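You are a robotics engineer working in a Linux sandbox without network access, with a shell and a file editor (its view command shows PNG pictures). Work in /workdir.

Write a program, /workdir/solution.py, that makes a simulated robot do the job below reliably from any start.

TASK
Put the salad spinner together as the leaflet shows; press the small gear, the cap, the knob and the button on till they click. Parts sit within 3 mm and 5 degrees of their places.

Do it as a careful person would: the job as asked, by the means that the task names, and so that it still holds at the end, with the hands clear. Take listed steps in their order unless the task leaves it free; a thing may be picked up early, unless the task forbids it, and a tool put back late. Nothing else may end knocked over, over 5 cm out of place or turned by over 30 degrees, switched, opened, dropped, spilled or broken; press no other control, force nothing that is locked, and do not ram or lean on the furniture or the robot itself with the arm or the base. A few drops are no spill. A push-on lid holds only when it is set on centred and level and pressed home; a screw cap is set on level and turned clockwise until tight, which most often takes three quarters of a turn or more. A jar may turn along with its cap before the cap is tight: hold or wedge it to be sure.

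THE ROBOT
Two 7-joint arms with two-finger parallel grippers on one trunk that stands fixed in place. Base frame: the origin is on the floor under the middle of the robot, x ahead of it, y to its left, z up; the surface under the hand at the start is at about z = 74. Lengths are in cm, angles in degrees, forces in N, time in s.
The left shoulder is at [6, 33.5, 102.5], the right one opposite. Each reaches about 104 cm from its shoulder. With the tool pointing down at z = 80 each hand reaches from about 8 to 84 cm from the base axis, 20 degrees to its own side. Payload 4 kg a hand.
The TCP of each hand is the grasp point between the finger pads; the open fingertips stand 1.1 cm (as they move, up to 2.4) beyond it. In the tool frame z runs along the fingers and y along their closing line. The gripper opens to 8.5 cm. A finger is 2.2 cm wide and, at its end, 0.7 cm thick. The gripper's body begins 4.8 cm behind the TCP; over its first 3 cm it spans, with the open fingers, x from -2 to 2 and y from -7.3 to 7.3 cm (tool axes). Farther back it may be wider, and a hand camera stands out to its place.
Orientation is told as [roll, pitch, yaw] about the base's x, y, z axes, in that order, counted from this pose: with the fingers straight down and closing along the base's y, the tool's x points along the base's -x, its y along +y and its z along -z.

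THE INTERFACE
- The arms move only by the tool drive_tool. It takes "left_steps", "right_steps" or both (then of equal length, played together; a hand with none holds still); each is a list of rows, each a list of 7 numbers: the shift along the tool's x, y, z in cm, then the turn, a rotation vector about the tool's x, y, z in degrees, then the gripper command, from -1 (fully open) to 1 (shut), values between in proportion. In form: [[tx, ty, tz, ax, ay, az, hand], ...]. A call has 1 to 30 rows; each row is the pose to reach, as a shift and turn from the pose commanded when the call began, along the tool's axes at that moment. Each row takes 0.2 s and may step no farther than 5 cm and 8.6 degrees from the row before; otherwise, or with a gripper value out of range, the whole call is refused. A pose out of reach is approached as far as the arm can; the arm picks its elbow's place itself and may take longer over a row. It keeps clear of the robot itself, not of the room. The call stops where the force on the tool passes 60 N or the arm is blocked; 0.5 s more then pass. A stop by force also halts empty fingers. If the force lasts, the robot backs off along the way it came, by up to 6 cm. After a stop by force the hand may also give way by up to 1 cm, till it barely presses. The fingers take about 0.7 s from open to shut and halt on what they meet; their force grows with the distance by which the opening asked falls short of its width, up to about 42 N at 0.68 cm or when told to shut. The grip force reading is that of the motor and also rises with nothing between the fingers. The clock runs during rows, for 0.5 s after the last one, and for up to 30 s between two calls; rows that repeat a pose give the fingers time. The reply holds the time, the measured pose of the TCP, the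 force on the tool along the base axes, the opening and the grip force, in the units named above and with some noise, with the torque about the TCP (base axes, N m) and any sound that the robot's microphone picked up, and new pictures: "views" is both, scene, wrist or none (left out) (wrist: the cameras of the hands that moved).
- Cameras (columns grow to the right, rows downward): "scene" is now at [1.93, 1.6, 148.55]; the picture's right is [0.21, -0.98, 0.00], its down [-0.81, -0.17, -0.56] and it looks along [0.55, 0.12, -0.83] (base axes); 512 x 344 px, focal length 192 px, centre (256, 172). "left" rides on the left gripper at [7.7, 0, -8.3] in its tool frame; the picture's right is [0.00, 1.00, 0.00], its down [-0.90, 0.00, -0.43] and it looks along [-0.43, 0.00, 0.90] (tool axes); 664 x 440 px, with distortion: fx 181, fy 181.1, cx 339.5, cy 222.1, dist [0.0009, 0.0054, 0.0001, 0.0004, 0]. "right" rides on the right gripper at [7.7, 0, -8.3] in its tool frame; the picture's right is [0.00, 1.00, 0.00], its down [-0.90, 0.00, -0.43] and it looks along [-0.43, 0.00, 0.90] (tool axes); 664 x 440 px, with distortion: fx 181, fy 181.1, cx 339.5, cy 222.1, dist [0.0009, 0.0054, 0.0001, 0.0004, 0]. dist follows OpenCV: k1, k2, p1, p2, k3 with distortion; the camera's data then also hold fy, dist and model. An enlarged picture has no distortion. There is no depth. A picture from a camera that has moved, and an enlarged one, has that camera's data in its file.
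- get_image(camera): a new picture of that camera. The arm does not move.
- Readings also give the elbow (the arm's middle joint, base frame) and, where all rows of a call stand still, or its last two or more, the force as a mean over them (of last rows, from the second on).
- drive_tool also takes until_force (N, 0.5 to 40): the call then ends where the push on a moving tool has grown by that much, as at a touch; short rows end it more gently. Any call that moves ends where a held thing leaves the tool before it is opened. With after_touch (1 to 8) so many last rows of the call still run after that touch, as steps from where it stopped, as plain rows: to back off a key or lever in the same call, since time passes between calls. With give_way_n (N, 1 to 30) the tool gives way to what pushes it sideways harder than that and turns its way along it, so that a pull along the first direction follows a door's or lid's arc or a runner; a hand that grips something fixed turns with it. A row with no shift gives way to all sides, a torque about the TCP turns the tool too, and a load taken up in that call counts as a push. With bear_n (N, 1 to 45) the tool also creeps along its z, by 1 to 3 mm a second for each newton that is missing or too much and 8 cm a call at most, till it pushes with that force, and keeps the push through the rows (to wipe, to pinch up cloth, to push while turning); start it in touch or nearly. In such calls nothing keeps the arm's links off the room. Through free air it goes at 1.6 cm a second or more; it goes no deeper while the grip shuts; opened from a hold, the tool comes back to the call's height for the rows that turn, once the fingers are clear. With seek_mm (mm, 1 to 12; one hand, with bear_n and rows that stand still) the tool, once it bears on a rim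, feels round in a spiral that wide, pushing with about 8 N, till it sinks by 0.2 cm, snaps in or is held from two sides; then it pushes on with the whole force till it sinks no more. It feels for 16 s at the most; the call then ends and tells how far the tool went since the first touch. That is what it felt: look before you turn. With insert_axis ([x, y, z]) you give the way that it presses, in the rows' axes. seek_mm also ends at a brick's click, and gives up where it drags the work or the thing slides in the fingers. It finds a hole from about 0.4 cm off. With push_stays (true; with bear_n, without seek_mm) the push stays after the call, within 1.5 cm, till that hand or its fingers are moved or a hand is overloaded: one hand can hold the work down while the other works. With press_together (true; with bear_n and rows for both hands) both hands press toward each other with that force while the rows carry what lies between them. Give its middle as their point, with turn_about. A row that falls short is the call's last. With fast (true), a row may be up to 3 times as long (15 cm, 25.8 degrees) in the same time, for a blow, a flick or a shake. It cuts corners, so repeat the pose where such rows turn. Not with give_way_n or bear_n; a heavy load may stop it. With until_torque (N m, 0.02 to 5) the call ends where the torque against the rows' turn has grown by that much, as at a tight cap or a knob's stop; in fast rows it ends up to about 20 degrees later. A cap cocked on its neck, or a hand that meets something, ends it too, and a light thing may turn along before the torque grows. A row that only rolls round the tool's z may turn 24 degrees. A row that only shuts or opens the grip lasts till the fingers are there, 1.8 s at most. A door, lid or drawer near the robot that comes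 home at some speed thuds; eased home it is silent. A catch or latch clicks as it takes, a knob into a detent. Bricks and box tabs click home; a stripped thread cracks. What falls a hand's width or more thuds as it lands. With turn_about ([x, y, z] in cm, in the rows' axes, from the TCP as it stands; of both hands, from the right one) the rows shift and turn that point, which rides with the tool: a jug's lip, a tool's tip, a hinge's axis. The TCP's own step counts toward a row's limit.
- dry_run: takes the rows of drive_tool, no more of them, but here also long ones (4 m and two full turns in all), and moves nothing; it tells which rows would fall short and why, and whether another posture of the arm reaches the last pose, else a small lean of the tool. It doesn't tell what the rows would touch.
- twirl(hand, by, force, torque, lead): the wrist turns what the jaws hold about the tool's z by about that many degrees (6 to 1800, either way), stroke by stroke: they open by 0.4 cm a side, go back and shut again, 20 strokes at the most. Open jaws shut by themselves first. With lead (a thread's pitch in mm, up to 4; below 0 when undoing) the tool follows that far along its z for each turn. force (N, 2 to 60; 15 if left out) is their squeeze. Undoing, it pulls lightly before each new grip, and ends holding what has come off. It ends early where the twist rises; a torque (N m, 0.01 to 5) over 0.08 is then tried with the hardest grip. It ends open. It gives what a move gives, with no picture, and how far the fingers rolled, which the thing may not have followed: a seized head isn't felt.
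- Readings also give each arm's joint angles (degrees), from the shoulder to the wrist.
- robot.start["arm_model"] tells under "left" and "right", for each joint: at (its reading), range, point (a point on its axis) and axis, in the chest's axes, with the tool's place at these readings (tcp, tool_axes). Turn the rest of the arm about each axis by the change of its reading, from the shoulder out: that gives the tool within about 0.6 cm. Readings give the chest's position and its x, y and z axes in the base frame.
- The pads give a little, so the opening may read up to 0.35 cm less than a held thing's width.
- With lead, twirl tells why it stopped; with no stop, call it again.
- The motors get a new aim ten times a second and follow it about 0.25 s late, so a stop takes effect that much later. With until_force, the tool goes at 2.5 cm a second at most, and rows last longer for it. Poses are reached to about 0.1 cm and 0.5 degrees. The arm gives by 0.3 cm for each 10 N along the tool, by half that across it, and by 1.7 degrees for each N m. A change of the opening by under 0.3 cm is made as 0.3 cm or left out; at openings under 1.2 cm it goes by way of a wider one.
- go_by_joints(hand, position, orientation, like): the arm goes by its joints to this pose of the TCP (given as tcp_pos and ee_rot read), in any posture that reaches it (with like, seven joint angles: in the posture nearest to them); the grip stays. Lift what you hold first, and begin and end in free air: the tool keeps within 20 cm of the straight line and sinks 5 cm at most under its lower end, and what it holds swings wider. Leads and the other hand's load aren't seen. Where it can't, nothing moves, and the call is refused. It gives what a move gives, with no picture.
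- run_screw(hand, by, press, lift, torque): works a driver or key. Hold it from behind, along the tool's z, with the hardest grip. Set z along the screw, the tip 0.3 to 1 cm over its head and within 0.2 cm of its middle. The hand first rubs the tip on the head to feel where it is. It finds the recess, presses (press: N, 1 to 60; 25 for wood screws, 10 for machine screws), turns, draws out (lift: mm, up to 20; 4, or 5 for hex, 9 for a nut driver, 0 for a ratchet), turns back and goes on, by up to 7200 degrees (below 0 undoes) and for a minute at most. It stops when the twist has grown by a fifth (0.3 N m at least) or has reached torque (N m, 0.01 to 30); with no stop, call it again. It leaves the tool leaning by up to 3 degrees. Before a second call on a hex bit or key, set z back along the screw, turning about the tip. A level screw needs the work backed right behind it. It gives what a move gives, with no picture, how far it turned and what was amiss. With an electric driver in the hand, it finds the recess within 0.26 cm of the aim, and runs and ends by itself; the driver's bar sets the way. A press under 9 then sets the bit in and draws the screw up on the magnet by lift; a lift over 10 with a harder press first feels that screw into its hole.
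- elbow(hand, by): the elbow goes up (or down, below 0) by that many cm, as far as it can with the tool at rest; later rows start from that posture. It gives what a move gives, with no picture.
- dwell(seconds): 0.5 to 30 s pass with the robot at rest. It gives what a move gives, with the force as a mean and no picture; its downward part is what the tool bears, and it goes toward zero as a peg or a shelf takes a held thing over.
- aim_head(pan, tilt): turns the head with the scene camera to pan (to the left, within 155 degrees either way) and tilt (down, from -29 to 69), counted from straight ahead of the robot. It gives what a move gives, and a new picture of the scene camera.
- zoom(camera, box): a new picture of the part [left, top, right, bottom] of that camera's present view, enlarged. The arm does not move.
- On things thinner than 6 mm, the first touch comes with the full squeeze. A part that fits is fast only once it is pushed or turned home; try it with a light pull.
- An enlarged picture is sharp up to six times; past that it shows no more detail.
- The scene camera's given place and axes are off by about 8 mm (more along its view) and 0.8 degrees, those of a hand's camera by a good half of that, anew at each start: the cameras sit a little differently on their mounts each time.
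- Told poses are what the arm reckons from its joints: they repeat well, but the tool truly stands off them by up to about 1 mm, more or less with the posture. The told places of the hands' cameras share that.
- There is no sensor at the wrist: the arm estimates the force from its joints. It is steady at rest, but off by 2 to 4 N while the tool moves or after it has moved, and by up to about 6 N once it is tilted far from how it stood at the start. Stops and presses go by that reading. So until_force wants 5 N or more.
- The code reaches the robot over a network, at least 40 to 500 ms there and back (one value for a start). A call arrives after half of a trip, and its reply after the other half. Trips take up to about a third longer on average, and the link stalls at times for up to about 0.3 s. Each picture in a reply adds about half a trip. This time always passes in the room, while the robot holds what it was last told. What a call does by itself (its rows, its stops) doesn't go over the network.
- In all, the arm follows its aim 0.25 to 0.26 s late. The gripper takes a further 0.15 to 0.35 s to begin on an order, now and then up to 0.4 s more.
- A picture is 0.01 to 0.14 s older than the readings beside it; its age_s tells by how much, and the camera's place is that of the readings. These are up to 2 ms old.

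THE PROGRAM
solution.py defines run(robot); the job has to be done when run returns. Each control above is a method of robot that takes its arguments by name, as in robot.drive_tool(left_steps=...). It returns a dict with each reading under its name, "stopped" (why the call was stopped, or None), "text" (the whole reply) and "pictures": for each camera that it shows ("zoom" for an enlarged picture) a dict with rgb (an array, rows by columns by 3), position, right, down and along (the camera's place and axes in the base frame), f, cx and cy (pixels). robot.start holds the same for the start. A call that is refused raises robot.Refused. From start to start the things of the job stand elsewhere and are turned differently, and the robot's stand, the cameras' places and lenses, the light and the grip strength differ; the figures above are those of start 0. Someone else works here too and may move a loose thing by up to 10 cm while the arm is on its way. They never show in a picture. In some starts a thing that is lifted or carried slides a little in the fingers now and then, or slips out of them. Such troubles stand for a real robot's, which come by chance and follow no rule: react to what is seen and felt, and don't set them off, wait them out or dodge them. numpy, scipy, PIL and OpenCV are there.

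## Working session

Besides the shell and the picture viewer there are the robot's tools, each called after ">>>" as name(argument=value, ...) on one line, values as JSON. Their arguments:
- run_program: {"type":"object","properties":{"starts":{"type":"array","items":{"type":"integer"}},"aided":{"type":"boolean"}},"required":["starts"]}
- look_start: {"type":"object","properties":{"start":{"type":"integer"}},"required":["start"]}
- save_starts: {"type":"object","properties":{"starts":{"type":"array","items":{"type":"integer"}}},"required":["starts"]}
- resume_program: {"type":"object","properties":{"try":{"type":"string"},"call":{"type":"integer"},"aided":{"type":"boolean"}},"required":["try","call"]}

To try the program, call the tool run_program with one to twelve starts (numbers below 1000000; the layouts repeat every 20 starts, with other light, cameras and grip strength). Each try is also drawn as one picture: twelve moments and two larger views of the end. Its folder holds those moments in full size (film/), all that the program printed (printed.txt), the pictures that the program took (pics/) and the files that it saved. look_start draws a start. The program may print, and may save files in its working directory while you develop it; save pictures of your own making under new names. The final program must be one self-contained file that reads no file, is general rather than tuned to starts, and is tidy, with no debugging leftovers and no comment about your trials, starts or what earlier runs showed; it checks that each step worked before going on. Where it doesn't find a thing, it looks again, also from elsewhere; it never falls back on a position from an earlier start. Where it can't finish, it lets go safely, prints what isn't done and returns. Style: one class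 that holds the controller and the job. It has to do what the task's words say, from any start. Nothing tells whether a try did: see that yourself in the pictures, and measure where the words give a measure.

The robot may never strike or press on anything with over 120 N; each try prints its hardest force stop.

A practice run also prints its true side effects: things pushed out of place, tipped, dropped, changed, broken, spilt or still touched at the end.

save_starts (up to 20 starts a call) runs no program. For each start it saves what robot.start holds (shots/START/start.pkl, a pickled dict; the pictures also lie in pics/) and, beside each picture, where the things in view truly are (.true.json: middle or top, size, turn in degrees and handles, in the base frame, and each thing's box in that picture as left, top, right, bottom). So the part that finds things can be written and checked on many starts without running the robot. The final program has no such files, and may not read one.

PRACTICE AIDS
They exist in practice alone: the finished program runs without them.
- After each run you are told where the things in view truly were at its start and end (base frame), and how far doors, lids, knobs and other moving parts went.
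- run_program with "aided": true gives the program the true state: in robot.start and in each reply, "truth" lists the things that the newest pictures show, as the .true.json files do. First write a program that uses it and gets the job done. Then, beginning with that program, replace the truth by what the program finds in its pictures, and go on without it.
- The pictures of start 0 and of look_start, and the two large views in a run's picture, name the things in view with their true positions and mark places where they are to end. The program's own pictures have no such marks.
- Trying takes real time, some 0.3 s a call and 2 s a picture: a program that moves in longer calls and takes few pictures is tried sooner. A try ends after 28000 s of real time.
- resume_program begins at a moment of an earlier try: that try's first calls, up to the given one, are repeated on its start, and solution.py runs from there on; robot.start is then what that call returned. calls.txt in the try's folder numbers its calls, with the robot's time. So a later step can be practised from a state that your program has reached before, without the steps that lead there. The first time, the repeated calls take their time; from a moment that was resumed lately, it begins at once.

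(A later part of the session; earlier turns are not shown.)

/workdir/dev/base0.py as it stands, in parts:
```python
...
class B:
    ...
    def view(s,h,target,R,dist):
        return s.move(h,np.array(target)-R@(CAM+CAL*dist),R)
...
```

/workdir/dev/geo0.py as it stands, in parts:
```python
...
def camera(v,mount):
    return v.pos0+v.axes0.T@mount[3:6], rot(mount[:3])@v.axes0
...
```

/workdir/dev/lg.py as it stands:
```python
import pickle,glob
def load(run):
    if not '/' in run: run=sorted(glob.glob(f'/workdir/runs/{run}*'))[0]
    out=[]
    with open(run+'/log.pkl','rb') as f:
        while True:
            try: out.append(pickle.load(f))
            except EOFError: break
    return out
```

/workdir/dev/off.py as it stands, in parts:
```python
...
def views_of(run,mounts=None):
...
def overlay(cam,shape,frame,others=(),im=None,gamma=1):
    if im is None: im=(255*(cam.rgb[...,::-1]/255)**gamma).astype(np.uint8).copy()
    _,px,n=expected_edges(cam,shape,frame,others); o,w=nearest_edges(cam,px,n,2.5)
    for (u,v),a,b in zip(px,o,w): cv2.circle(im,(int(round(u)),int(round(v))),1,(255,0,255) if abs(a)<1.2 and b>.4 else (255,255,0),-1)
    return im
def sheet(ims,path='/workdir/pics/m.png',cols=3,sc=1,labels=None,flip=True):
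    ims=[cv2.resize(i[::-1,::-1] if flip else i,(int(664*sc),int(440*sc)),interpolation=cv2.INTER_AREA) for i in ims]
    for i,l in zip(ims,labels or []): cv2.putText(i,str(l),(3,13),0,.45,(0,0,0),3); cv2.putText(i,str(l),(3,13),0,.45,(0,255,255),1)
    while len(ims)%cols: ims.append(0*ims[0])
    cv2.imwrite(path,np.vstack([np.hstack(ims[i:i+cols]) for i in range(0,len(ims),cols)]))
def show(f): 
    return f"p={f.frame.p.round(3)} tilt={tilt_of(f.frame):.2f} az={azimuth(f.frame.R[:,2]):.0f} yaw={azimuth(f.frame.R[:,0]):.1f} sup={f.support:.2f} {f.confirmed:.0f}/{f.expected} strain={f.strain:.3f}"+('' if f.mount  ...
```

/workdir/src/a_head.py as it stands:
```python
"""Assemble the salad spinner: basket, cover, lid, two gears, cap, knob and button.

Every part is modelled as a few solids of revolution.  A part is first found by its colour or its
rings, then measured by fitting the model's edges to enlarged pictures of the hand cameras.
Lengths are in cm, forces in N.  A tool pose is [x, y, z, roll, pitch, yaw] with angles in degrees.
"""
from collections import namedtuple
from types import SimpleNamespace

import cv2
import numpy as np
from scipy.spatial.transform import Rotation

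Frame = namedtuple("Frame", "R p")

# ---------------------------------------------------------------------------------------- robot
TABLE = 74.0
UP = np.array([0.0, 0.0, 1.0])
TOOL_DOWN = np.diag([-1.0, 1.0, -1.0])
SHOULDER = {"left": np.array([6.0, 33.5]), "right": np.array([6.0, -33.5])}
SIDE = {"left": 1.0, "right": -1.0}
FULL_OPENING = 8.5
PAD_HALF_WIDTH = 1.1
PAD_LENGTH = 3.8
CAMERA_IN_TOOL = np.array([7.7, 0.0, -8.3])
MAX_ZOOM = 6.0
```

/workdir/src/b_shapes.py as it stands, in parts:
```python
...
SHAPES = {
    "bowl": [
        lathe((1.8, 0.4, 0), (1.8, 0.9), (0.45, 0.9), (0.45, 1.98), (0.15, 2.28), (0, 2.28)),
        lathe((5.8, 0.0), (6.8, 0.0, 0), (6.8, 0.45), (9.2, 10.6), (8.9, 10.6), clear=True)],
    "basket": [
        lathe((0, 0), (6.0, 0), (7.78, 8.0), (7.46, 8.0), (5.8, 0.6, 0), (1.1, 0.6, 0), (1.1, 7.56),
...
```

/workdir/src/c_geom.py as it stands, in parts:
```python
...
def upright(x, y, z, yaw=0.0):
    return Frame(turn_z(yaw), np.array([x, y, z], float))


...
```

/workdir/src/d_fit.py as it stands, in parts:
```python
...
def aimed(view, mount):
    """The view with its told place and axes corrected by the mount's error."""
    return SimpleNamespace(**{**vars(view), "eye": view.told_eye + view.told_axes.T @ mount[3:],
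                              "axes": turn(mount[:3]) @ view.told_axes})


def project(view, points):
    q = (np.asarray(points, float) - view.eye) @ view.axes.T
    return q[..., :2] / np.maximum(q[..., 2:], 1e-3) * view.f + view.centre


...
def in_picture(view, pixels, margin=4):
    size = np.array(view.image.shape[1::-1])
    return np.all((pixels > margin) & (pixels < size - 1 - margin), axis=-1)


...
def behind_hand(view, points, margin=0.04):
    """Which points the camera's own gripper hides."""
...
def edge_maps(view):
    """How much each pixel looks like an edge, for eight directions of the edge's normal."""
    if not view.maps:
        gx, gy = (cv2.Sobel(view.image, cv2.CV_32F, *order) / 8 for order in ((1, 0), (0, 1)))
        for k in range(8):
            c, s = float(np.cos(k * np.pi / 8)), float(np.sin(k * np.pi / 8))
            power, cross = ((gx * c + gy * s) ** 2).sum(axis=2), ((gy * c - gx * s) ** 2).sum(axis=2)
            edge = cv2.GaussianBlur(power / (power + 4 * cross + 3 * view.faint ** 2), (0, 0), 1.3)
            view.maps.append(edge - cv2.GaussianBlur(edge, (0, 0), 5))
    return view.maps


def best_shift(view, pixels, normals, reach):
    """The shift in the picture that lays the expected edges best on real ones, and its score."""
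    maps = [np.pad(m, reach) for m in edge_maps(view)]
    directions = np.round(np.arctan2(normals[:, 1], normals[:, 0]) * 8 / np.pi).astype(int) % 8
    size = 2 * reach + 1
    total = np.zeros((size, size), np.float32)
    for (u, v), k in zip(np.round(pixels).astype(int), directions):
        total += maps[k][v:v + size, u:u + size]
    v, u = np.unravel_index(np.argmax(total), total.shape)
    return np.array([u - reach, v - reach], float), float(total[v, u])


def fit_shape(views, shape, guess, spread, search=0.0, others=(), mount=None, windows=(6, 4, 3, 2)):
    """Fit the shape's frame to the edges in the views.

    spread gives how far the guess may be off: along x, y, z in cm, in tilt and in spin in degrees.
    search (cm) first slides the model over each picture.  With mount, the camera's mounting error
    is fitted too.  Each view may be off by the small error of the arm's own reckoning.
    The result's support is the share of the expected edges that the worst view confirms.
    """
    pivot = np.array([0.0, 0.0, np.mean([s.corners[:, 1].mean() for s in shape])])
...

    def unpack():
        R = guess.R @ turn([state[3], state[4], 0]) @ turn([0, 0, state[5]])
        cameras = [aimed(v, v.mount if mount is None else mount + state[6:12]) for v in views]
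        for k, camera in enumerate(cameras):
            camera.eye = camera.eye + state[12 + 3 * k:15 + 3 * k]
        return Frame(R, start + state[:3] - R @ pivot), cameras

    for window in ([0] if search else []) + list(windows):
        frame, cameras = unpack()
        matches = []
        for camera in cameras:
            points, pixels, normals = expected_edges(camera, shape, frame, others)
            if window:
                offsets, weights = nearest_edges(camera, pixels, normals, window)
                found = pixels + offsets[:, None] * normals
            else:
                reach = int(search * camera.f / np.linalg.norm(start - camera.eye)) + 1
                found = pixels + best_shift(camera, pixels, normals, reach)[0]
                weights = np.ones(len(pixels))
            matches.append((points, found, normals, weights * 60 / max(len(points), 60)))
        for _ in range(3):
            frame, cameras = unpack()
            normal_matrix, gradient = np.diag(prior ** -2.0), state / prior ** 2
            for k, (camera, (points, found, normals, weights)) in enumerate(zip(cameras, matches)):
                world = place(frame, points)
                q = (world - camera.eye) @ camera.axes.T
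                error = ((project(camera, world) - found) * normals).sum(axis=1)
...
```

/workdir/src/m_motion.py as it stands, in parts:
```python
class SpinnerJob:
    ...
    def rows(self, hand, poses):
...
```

View /workdir/pics/m.png

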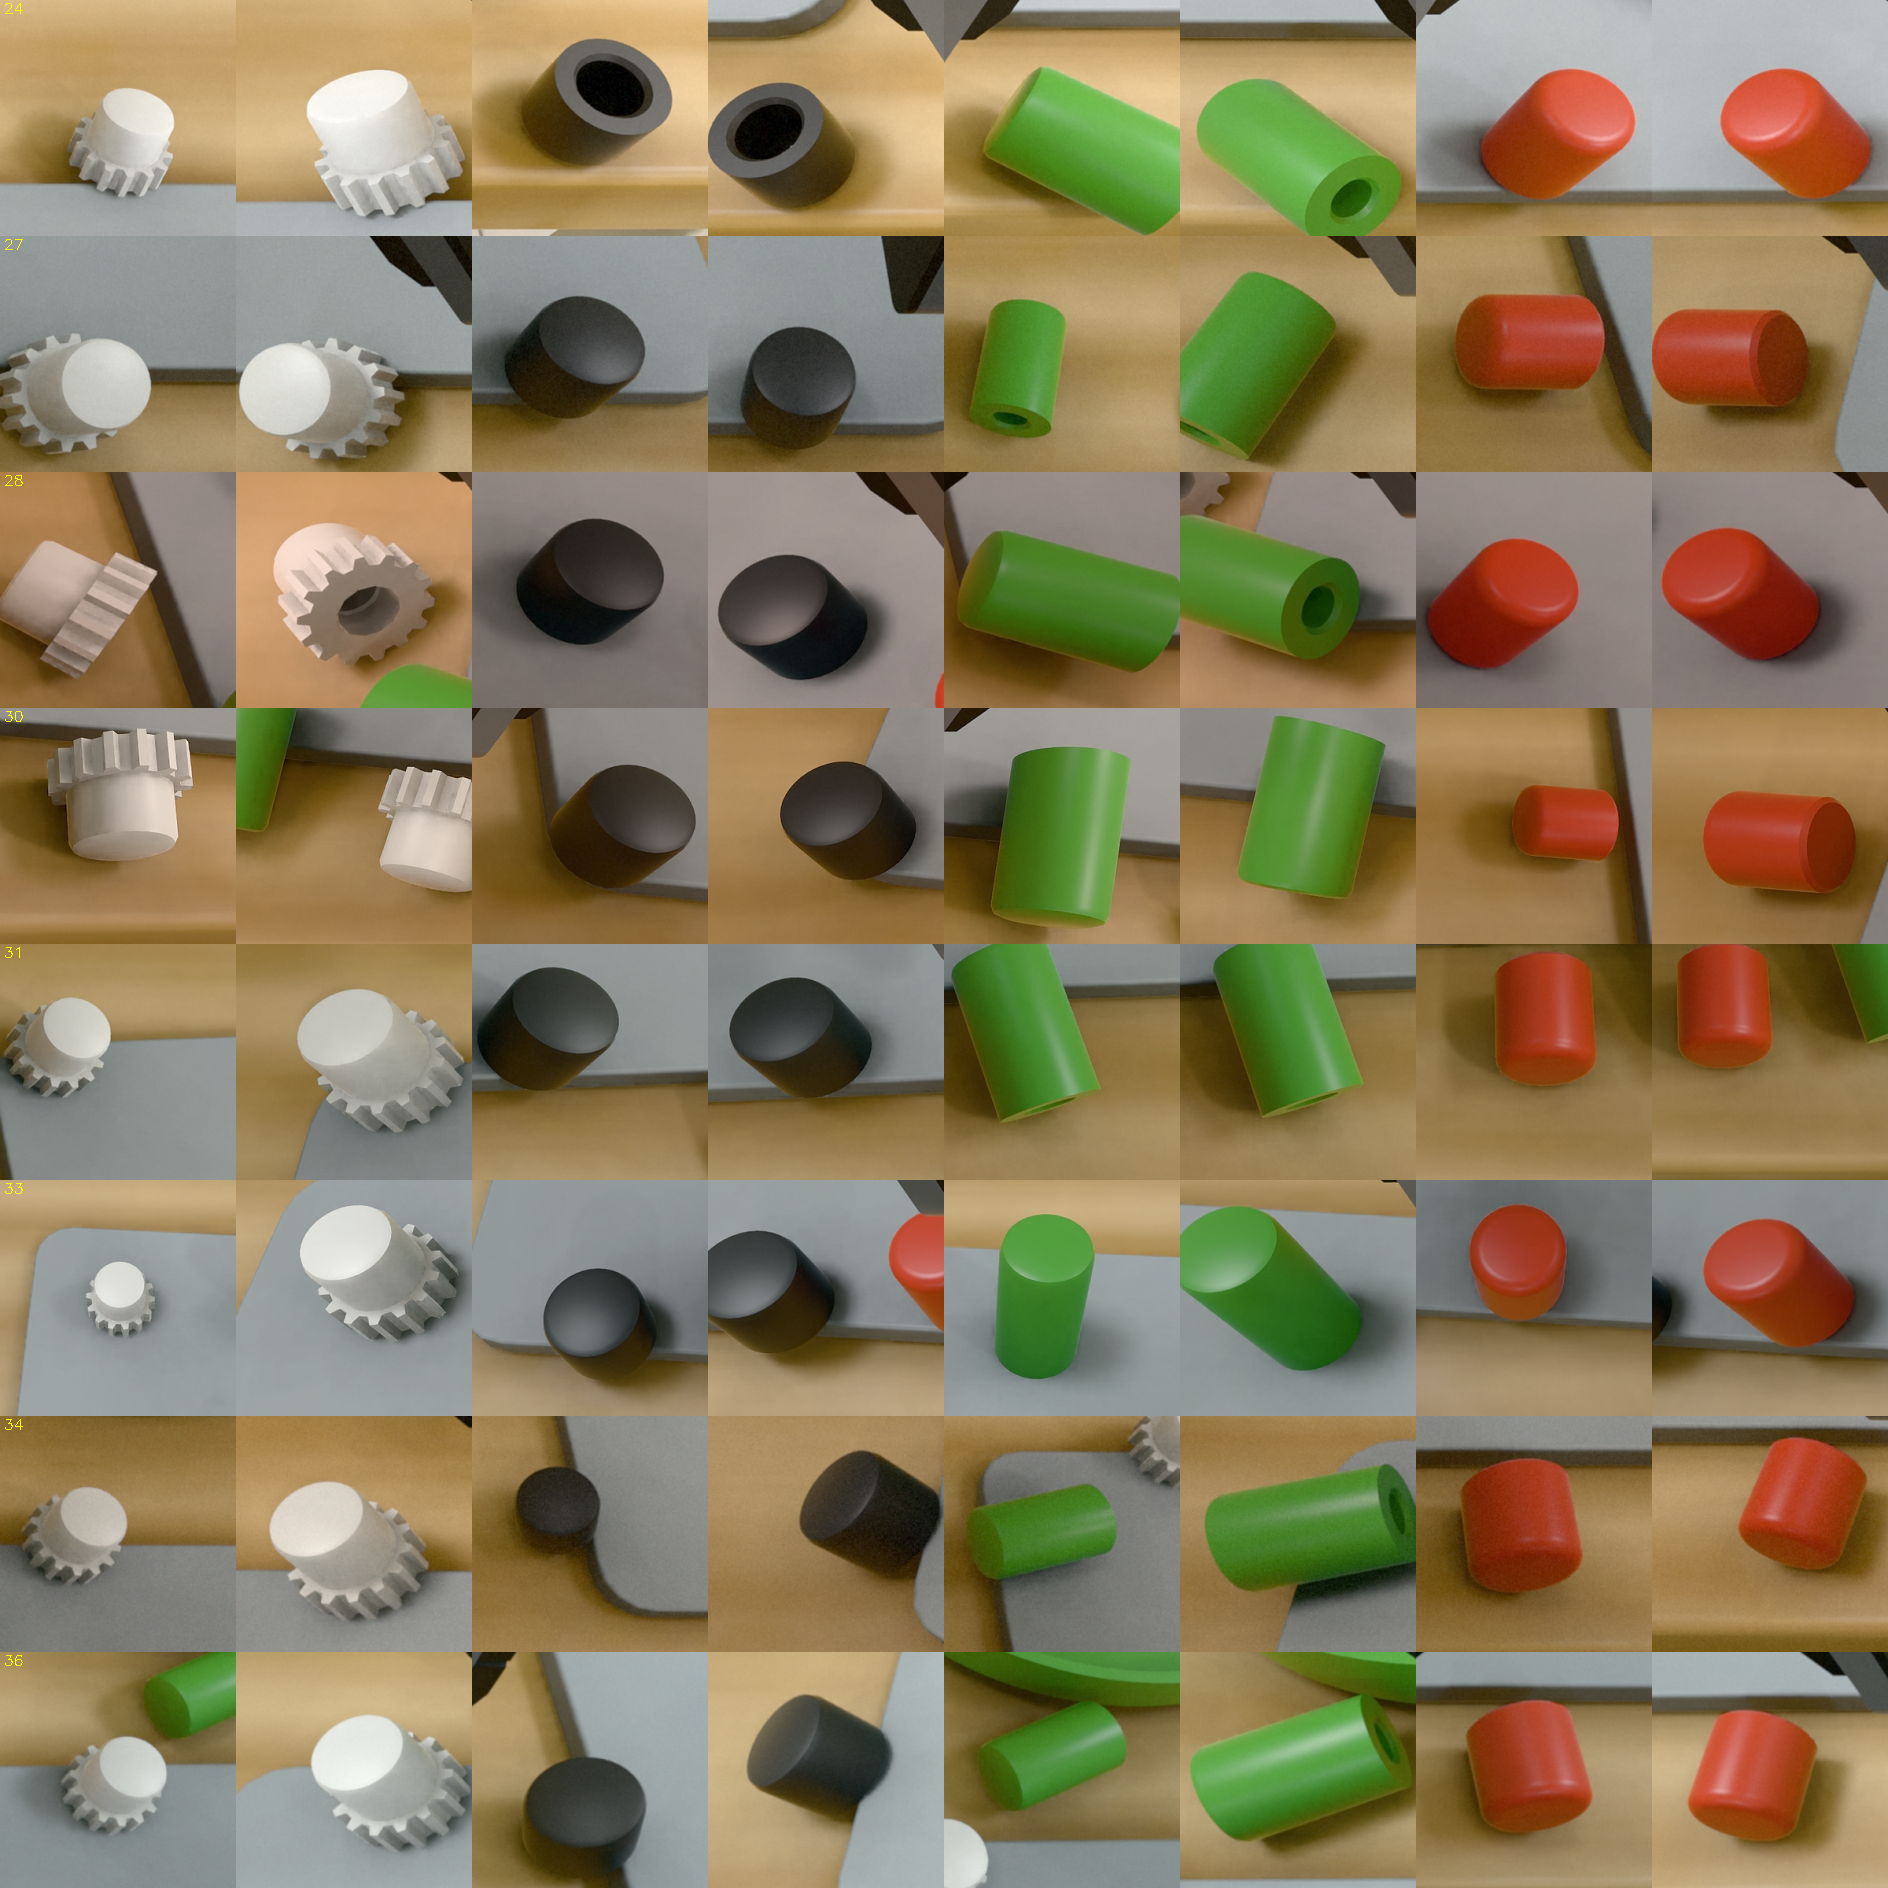

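```bash
cd /workdir/dev; cat > t3.py <<'E'
from off import *
import glob,time
D={}
for r in sorted(glob.glob('/workdir/runs/009_*')):
    L=load(r); V=views_of(L); ns=sorted(V); T={}
    for n in ns[:2]: T.update(V[n].truth)
    t=T['spinner lid']; g=upright(*t['centre'][:2],74,t['yaw']); t0=time.time()
    f=fit_shape([V[n] for n in ns[2:6]],SHAPES['lid'],g,(2,2,.001,.01,5),search=1.5,mount=np.zeros(6))
    print(r[-2:],show(f),t['centre'],round(time.time()-t0,1),'f',V[ns[0]].f,[round(V[n].faint,1) for n in ns[:4]])
    D[r]=f.mount
    for n in (ns[0],ns[6]):
        v=aimed(V[n],f.mount) if V[n].hand!='scene' else V[n]
        G=np.array([[x,y,74] for x in range(30,70,2) for y in range(-45,45,2)],float); px=project(v,G); ok=in_picture(v,px)&~behind_hand(v,G)
        im=cv2.GaussianBlur(v.rgb,(0,0),.8)+4; w=np.median(im[px[ok,1].astype(int),px[ok,0].astype(int)],axis=0)
        s=f'   {v.hand[:2]} {w.astype(int)}'
        for k,off in (('spinner lid',(3,3,-.8)),('basket cover',(3,0,-.5)),('large gear',(-2,1,-.3)),('small gear',(0,0,.7)),('gear cap',(0,0,0)),('crank knob',(0,0,0)),('brake button',(0,0,0)),('prep board',(3,0,.3))):
            if v.hand=='scene' and k in('small gear','gear cap','crank knob','brake button'): continue
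            p=project(v,np.array(T[k]['centre'])+off)
            if in_picture(v,p):
                c=np.log(im[int(p[1]),int(p[0])]/w); s+=f' {k.split()[-1][:3]}({c[0]-c[1]:.1f},{c[2]-c[1]:.1f},{c[1]:.1f})'
        print(s)
pickle.dump(D,open('m009.pkl','wb'))
E
python3 t3.py
```

```text
24 p=[ 73.395 -34.151  74.   ] tilt=0.00 az=-25 yaw=-85.3 sup=0.81 1716/2056 strain=0.014 mount [ 0.5   0.05 -0.39] [ 0.183  0.006 -0.046] [73.6, -34.2, 75.9] 0.4 f 396.9 [2.8, 2.5, 2.1, 2.1]
   sc [177 146  94] lid(-1.0,-0.8,0.0) cov(0.0,-1.6,0.2) gea(-0.2,0.4,0.5) boa(-0.2,0.4,0.1)
   ri [194 165 114] gea(-0.2,0.3,0.4) gea(-0.2,0.4,0.4) cap(-0.0,0.2,-2.7) kno(-0.8,-0.6,0.1) but(1.0,0.0,-0.9) boa(-0.2,0.4,0.1)
27 p=[ 50.09 -13.54  74.  ] tilt=0.00 az=61 yaw=-93.2 sup=0.42 951/2068 strain=0.030 mount [1.34 0.21 0.45] [-0.24  -0.337 -0.259] [50.2, -13.6, 75.9] 0.4 f 439.8 [1.8, 1.6, 2.5, 2.4]
   sc [161 127  75] lid(-1.1,-0.9,0.1) cov(0.0,-1.9,0.3) gea(-0.2,0.5,0.5) boa(-0.3,0.5,0.0)
   ri [154 132  77] lid(-1.0,-0.8,0.1) gea(-0.2,0.5,0.5) gea(-0.2,0.5,0.5) cap(-0.2,0.6,-0.9) kno(-0.8,-0.2,0.1) but(0.7,0.4,-0.5) boa(-0.2,0.5,0.1)
28 p=[ 60.631 -22.977  74.   ] tilt=0.00 az=75 yaw=-87.8 sup=0.80 1687/2072 strain=0.010 mount [ 0.02  0.13 -0.02] [-0.313  0.438 -0.064] [60.6, -22.9, 75.9] 0.4 f 393.3 [2.2, 1.9, 1.6, 1.6]
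   sc [162 138  87] lid(-1.1,-0.9,0.0) cov(0.0,-1.7,0.2) gea(-0.2,0.5,0.2) boa(-0.3,0.5,0.1)
   ri [149 112  63] lid(-1.0,-0.9,0.1) gea(-0.1,0.5,0.3) gea(-0.1,0.5,0.5) cap(-0.1,0.5,-0.5) kno(-0.6,-0.1,0.2) but(0.8,0.4,-0.6) boa(-0.2,0.5,0.1)
30 p=[ 64.491 -10.696  74.   ] tilt=0.00 az=169 yaw=-83.5 sup=0.37 1045/2092 strain=0.039 mount [ 0.42 -0.94 -0.01] [ 0.064 -0.164 -0.244] [64.5, -10.8, 75.9] 0.4 f 410.8 [2.7, 2.4, 1.6, 1.7]Traceback (most recent call last):
  File "/workdir/dev/t3.py", line 18, in <module>
    p=project(v,np.array(T[k]['centre'])+off)
                         ~^^^
KeyError: 'prep board'
```

```bash
cd /workdir/dev; cat > t4.py <<'E'
from off import *
import glob,time
ims=[]
for r in ('009_start27','009_start30'):
    L=load(r); V=views_of(L); ns=sorted(V); T={}
    for n in ns[:2]: T.update(V[n].truth)
    t=T['spinner lid']; g=upright(*t['centre'][:2],74,t['yaw']); t0=time.time()
    for w in ((6,4,3,2),(10,8,6,6,4,4,3,3,2,2)):
        f=fit_shape([V[n] for n in ns[2:6]],SHAPES['lid'],g,(2,2,.001,.01,5),search=1.5,mount=np.zeros(6),windows=w); print(show(f))
    ims+=[overlay(c,SHAPES['lid'],f.frame) for c in f.cameras]
sheet(ims,cols=3,sc=.95)
E
python3 t4.py
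```

```text
p=[ 50.09 -13.54  74.  ] tilt=0.00 az=61 yaw=-93.2 sup=0.42 951/2068 strain=0.030 mount [1.34 0.21 0.45] [-0.24  -0.337 -0.259]
p=[ 50.147 -13.593  74.   ] tilt=0.00 az=139 yaw=-93.6 sup=0.77 1651/2067 strain=0.015 mount [0.56 0.13 0.29] [-0.457  0.101 -0.6  ]
p=[ 64.491 -10.696  74.   ] tilt=0.00 az=169 yaw=-83.5 sup=0.37 1045/2092 strain=0.039 mount [ 0.42 -0.94 -0.01] [ 0.064 -0.164 -0.244]
p=[ 64.514 -10.683  74.   ] tilt=0.00 az=-179 yaw=-82.9 sup=0.38 1046/2086 strain=0.035 mount [ 0.44 -1.18  0.21] [-0.014 -0.158 -0.253]
```

View /workdir/pics/m.png

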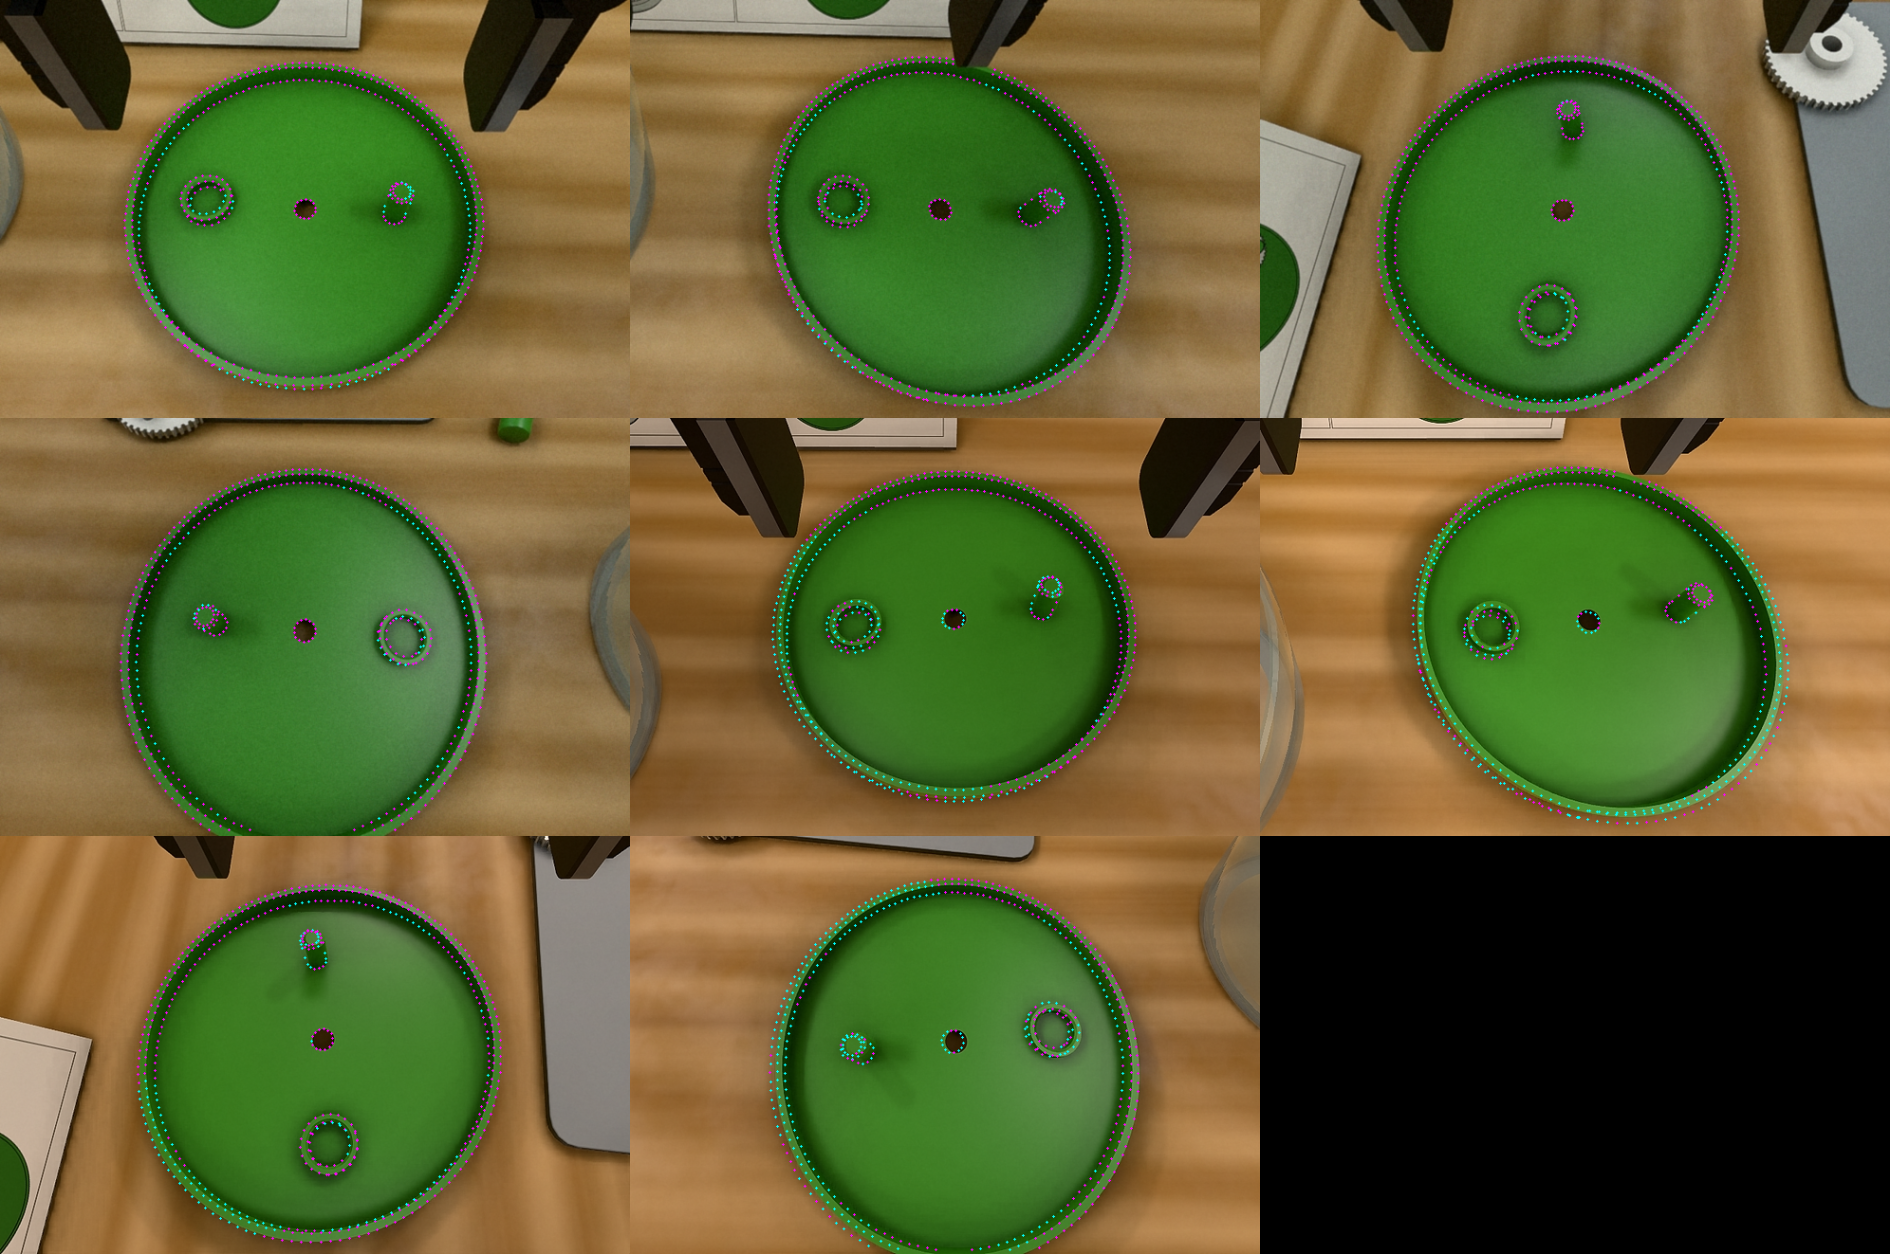

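```bash
cd /workdir; python3 - <<'E'
s=open('src/d_fit.py').read()
a=s.index('def best_shift'); b=s.index('def fit_shape')
s=s[:a]+'''def shift_scores(view, pixels, normals, reach):
    """For each shift in the picture, how well the expected edges then lie on real ones."""
    maps = edge_maps(view)
    directions = np.round(np.arctan2(normals[:, 1], normals[:, 0]) * 8 / np.pi).astype(int) % 8
    size = 2 * reach + 1
    total = np.zeros((size, size), np.float32)
    for (u, v), k in zip(np.round(pixels).astype(int) + MAP_BORDER - reach, directions):
        total += maps[k][v:v + size, u:u + size]
    return total


def slide_and_scale(view, pixels, normals, leeway):
    """The expected edges, laid best on real ones; leeway is the doubt as a share of the range."""
    if not len(pixels):
        return pixels
    reach = min(int(leeway * view.f) + 1, MAP_BORDER - 20)
    offsets = pixels - pixels.mean(axis=0)
    radius = np.linalg.norm(offsets, axis=1).max() + 1e-6
    steps = min(int(0.7 * leeway * radius / 2 + 0.5), 6)
    best, found = -np.inf, pixels
    for growth in np.arange(-steps, steps + 1) * 2 / radius:
        scores = shift_scores(view, pixels + growth * offsets, normals, reach)
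        if scores.max() > best:
            v, u = np.unravel_index(np.argmax(scores), scores.shape)
            best, found = scores.max(), pixels + growth * offsets + [u - reach, v - reach]
    return found


'''+s[b:]
s=s.replace('''            view.maps.append(edge - cv2.GaussianBlur(edge, (0, 0), 5))''','''            view.maps.append(np.pad(edge - cv2.GaussianBlur(edge, (0, 0), 5), MAP_BORDER))''')
s=s.replace('''                reach = int(search * camera.f / np.linalg.norm(start - camera.eye)) + 1
                found = pixels + best_shift(camera, pixels, normals, reach)[0]
''','''                leeway = search / np.linalg.norm(start - camera.eye)
                found = slide_and_scale(camera, pixels, normals, leeway)
''')
s=s.replace("for window in ([0] if search else []) + list(windows):","for window in ([0, 0] if search else []) + list(windows):")
s=s.replace("windows=(6, 4, 3, 2)","windows=(5, 4, 3, 3, 2)")
open('src/d_fit.py','w').write(s)
s=open('src/a_head.py').read()
s=s.replace("MAX_ZOOM = 6.0\n","MAX_ZOOM = 6.0\nMAP_BORDER = 110\n")
open('src/a_head.py','w').write(s)
E
cd dev; sed -i "s/p=project(v,np.array(T\[k\]/if k not in T: continue\n            p=project(v,np.array(T[k]/" t3.py; python3 t3.py
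```

```text
24 p=[ 73.395 -34.151  74.   ] tilt=0.00 az=-25 yaw=-85.3 sup=0.81 1715/2056 strain=0.014 mount [ 0.5   0.05 -0.39] [ 0.183  0.006 -0.046] [73.6, -34.2, 75.9] 0.6 f 396.9 [2.8, 2.5, 2.1, 2.1]
   sc [177 146  94] lid(-1.0,-0.8,0.0) cov(0.0,-1.6,0.2) gea(-0.2,0.4,0.5) boa(-0.2,0.4,0.1)
   ri [194 165 114] gea(-0.2,0.3,0.4) gea(-0.2,0.4,0.4) cap(-0.0,0.2,-2.7) kno(-0.8,-0.6,0.1) but(1.0,0.0,-0.9) boa(-0.2,0.4,0.1)
27 p=[ 50.146 -13.598  74.   ] tilt=0.00 az=85 yaw=-93.6 sup=0.79 1660/2065 strain=0.017 mount [0.52 0.11 0.28] [-0.475  0.123 -0.607] [50.2, -13.6, 75.9] 0.6 f 439.8 [1.8, 1.6, 2.5, 2.4]
   sc [161 127  75] lid(-1.1,-0.9,0.1) cov(0.0,-1.9,0.3) gea(-0.2,0.5,0.5) boa(-0.3,0.5,0.0)
   ri [154 133  76] lid(-1.0,-0.8,0.1) gea(-0.2,0.5,0.5) gea(-0.2,0.5,0.5) cap(-0.2,0.5,-1.1) kno(-0.8,-0.2,0.1) but(0.7,0.4,-0.5) boa(-0.2,0.6,0.1)
28 p=[ 60.631 -22.977  74.   ] tilt=0.00 az=75 yaw=-87.8 sup=0.80 1686/2072 strain=0.010 mount [ 0.02  0.13 -0.02] [-0.313  0.438 -0.064] [60.6, -22.9, 75.9] 0.5 f 393.3 [2.2, 1.9, 1.6, 1.6]
   sc [162 138  87] lid(-1.1,-0.9,0.0) cov(0.0,-1.7,0.2) gea(-0.2,0.5,0.2) boa(-0.3,0.5,0.1)
   ri [149 112  63] lid(-1.0,-0.9,0.1) gea(-0.1,0.5,0.3) gea(-0.1,0.5,0.5) cap(-0.1,0.5,-0.5) kno(-0.6,-0.1,0.2) but(0.8,0.4,-0.6) boa(-0.2,0.5,0.1)
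30 p=[ 64.584 -10.695  74.   ] tilt=0.00 az=165 yaw=-84.4 sup=0.83 1773/2089 strain=0.018 mount [0.01 0.07 0.01] [ 0.689  0.053 -0.426] [64.5, -10.8, 75.9] 0.5 f 410.8 [2.7, 2.4, 1.6, 1.7]
   sc [138 117  71] lid(-1.0,-1.0,-0.0) cov(0.0,-2.3,0.2) gea(-0.2,0.5,0.5)
   ri [139 110  67] lid(-1.0,-1.0,0.0) gea(-0.1,0.4,0.5) gea(-0.1,0.4,0.5) cap(-0.1,0.4,-0.8) kno(-0.9,-0.7,0.1) but(1.2,-0.2,-1.2)
31 p=[ 57.006 -37.812  74.   ] tilt=0.00 az=-70 yaw=-179.3 sup=0.84 1798/2121 strain=0.015 mount [ 0.17  0.18 -0.13] [-0.505 -0.5   -0.276] [56.8, -37.7, 75.9] 0.6 f 450.0 [2.4, 2.1, 1.7, 1.6]
   sc [126 109  62] lid(-1.1,-0.9,0.0) cov(0.1,-2.1,0.3) gea(-0.2,0.5,0.2) boa(-0.2,0.5,0.1)
   ri [129 125  74] lid(-0.9,-0.9,0.0) gea(-0.0,0.5,0.6) gea(-0.0,0.5,0.6) cap(-0.1,0.5,-0.9) kno(-0.8,-0.6,0.0) but(1.2,0.2,-0.9) boa(-0.1,0.5,0.1)
33 p=[ 59.917 -17.821  74.   ] tilt=0.00 az=-41 yaw=-63.8 sup=0.81 1794/2101 strain=0.009 mount [-0.1   0.29 -0.15] [-0.382  0.025 -0.786] [59.9, -17.9, 75.9] 0.5 f 332.0 [2.0, 1.7, 1.5, 1.5]
   sc [176 155 107] lid(-1.1,-0.9,-0.0) cov(0.0,-1.6,0.3) gea(-0.2,0.4,0.5)
   ri [151 127  81] lid(-1.0,-0.8,0.0) gea(-0.2,0.4,0.5) gea(-0.2,0.4,0.5) cap(-0.2,0.5,-0.5) kno(-0.9,-0.4,0.1) but(0.7,0.4,-0.5)
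34 p=[ 55.081 -18.878  74.   ] tilt=0.00 az=-80 yaw=-91.8 sup=0.76 1646/2113 strain=0.007 mount [0.12 0.25 0.15] [ 0.085 -0.411 -0.574] [55.2, -19.0, 75.9] 0.5 f 326.0 [2.0, 1.9, 2.6, 2.5]
   sc [141 116  69] lid(-1.1,-1.0,0.0) cov(0.0,-2.2,0.3) gea(-0.2,0.5,0.3) boa(-0.3,0.5,0.1)
   ri [139 121  69] lid(-0.9,-0.9,0.1) gea(-0.1,0.5,0.5) gea(-0.1,0.5,0.6) cap(-0.1,0.5,-0.7) kno(-0.8,-0.6,0.0) but(1.0,0.2,-0.8) boa(-0.1,0.5,0.1)
36 p=[ 49.493 -10.21   74.   ] tilt=0.00 az=-174 yaw=-92.3 sup=0.75 1590/2077 strain=0.017 mount [-0.3   0.03 -0.04] [-0.25   0.246 -0.545] [49.3, -10.2, 75.9] 0.5 f 360.2 [1.8, 1.6, 1.9, 1.9]
   sc [159 135  85] lid(-1.0,-0.8,0.0) cov(0.0,-1.7,0.2) gea(-0.2,0.4,0.4)
   ri [169 150  95] lid(-1.0,-0.7,0.1) gea(-0.2,0.4,0.5) gea(-0.1,0.4,0.5) cap(-0.2,0.4,-0.9) kno(-0.9,-0.6,-0.0) but(0.9,0.3,-0.7)
```

```bash
cd /workdir; cat > src/e_find.py <<'E'


# ------------------------------------------------------------------------------ finding by colour
def wood_colour(view):
    """The table's colour in a wide view; all other colours are judged against it."""
    grid = np.array([(x, y, TABLE) for x in range(30, 80) for y in range(-55, 56)], float)
    pixels = project(view, grid)
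    u, v = pixels[in_picture(view, pixels) & ~behind_hand(view, grid)].astype(int).T
    colours = view.rgb[v, u] + 4
    red, blue = np.log(colours[:, ::2] / colours[:, 1:2]).T
    wooden = (red > -0.1) & (red < 0.5) & (blue > -1.0) & (blue < -0.25)
    return np.median(colours[wooden] if wooden.sum() > 20 else colours, axis=0)


def colour_masks(view, wood):
    """For each colour of the scene, the pixels that show it."""
    smooth = cv2.GaussianBlur(view.rgb, (0, 0), 0.8) + 4
    r, light, b = np.moveaxis(np.log(smooth / wood), 2, 0)
    red, blue = r - light, b - light
    grey = (blue > 0.2) & (np.abs(red) < 0.45)
    return {"green": red < -0.5,
            "red": red > 0.55,
            "yellow": (blue < -0.9) & (red > -0.35) & (light > -0.2),
            "white": grey & (light > 0.24),
            "grey": grey & (light > -0.35),
            "black": (grey & (light < -0.4)) | ((np.abs(red) < 0.45) & (light < -1.2)),
            "wood": (np.abs(red) < 0.25) & (blue < 0.2) & (blue > -0.8) & (light > -0.8)}
E
cd dev; cat > t5.py <<'E'
from off import *
import glob
D=pickle.load(open('m009.pkl','rb'))
C={'wood':(60,90,120),'grey':(128,128,128),'green':(0,200,0),'red':(0,0,255),'yellow':(0,255,255),'white':(255,255,255),'black':(0,0,0)}
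def cm(v,w):
    m=colour_masks(v,w); im=np.full(v.rgb.shape,(255,0,255),np.uint8)
    for k,c in C.items(): im[m[k]]=c
    return im
ims=[];rows=[]
for r in D:
    V=views_of(r,{'right':D[r]}); ns=sorted(V)
    ims.append(cm(V[ns[0]],wood_colour(V[ns[0]]))); w=wood_colour(V[ns[2]])
    Z=[V[n] for n in ns[7:]]
    rows.append(np.hstack([cv2.resize(cm(z,w)[::-1,::-1][20:420,132:532],(118,118),interpolation=cv2.INTER_AREA) for z in Z[:2]+Z[4:]]))
a=np.vstack([np.hstack(ims[i:i+2]) for i in range(0,8,2)]); b=np.vstack(rows); b=np.pad(b,((0,a.shape[0]-b.shape[0]),(0,0),(0,0)))
cv2.imwrite('/workdir/pics/m.png',np.hstack([a,b]))
E
python3 t5.py
```

```text
(no output)
```

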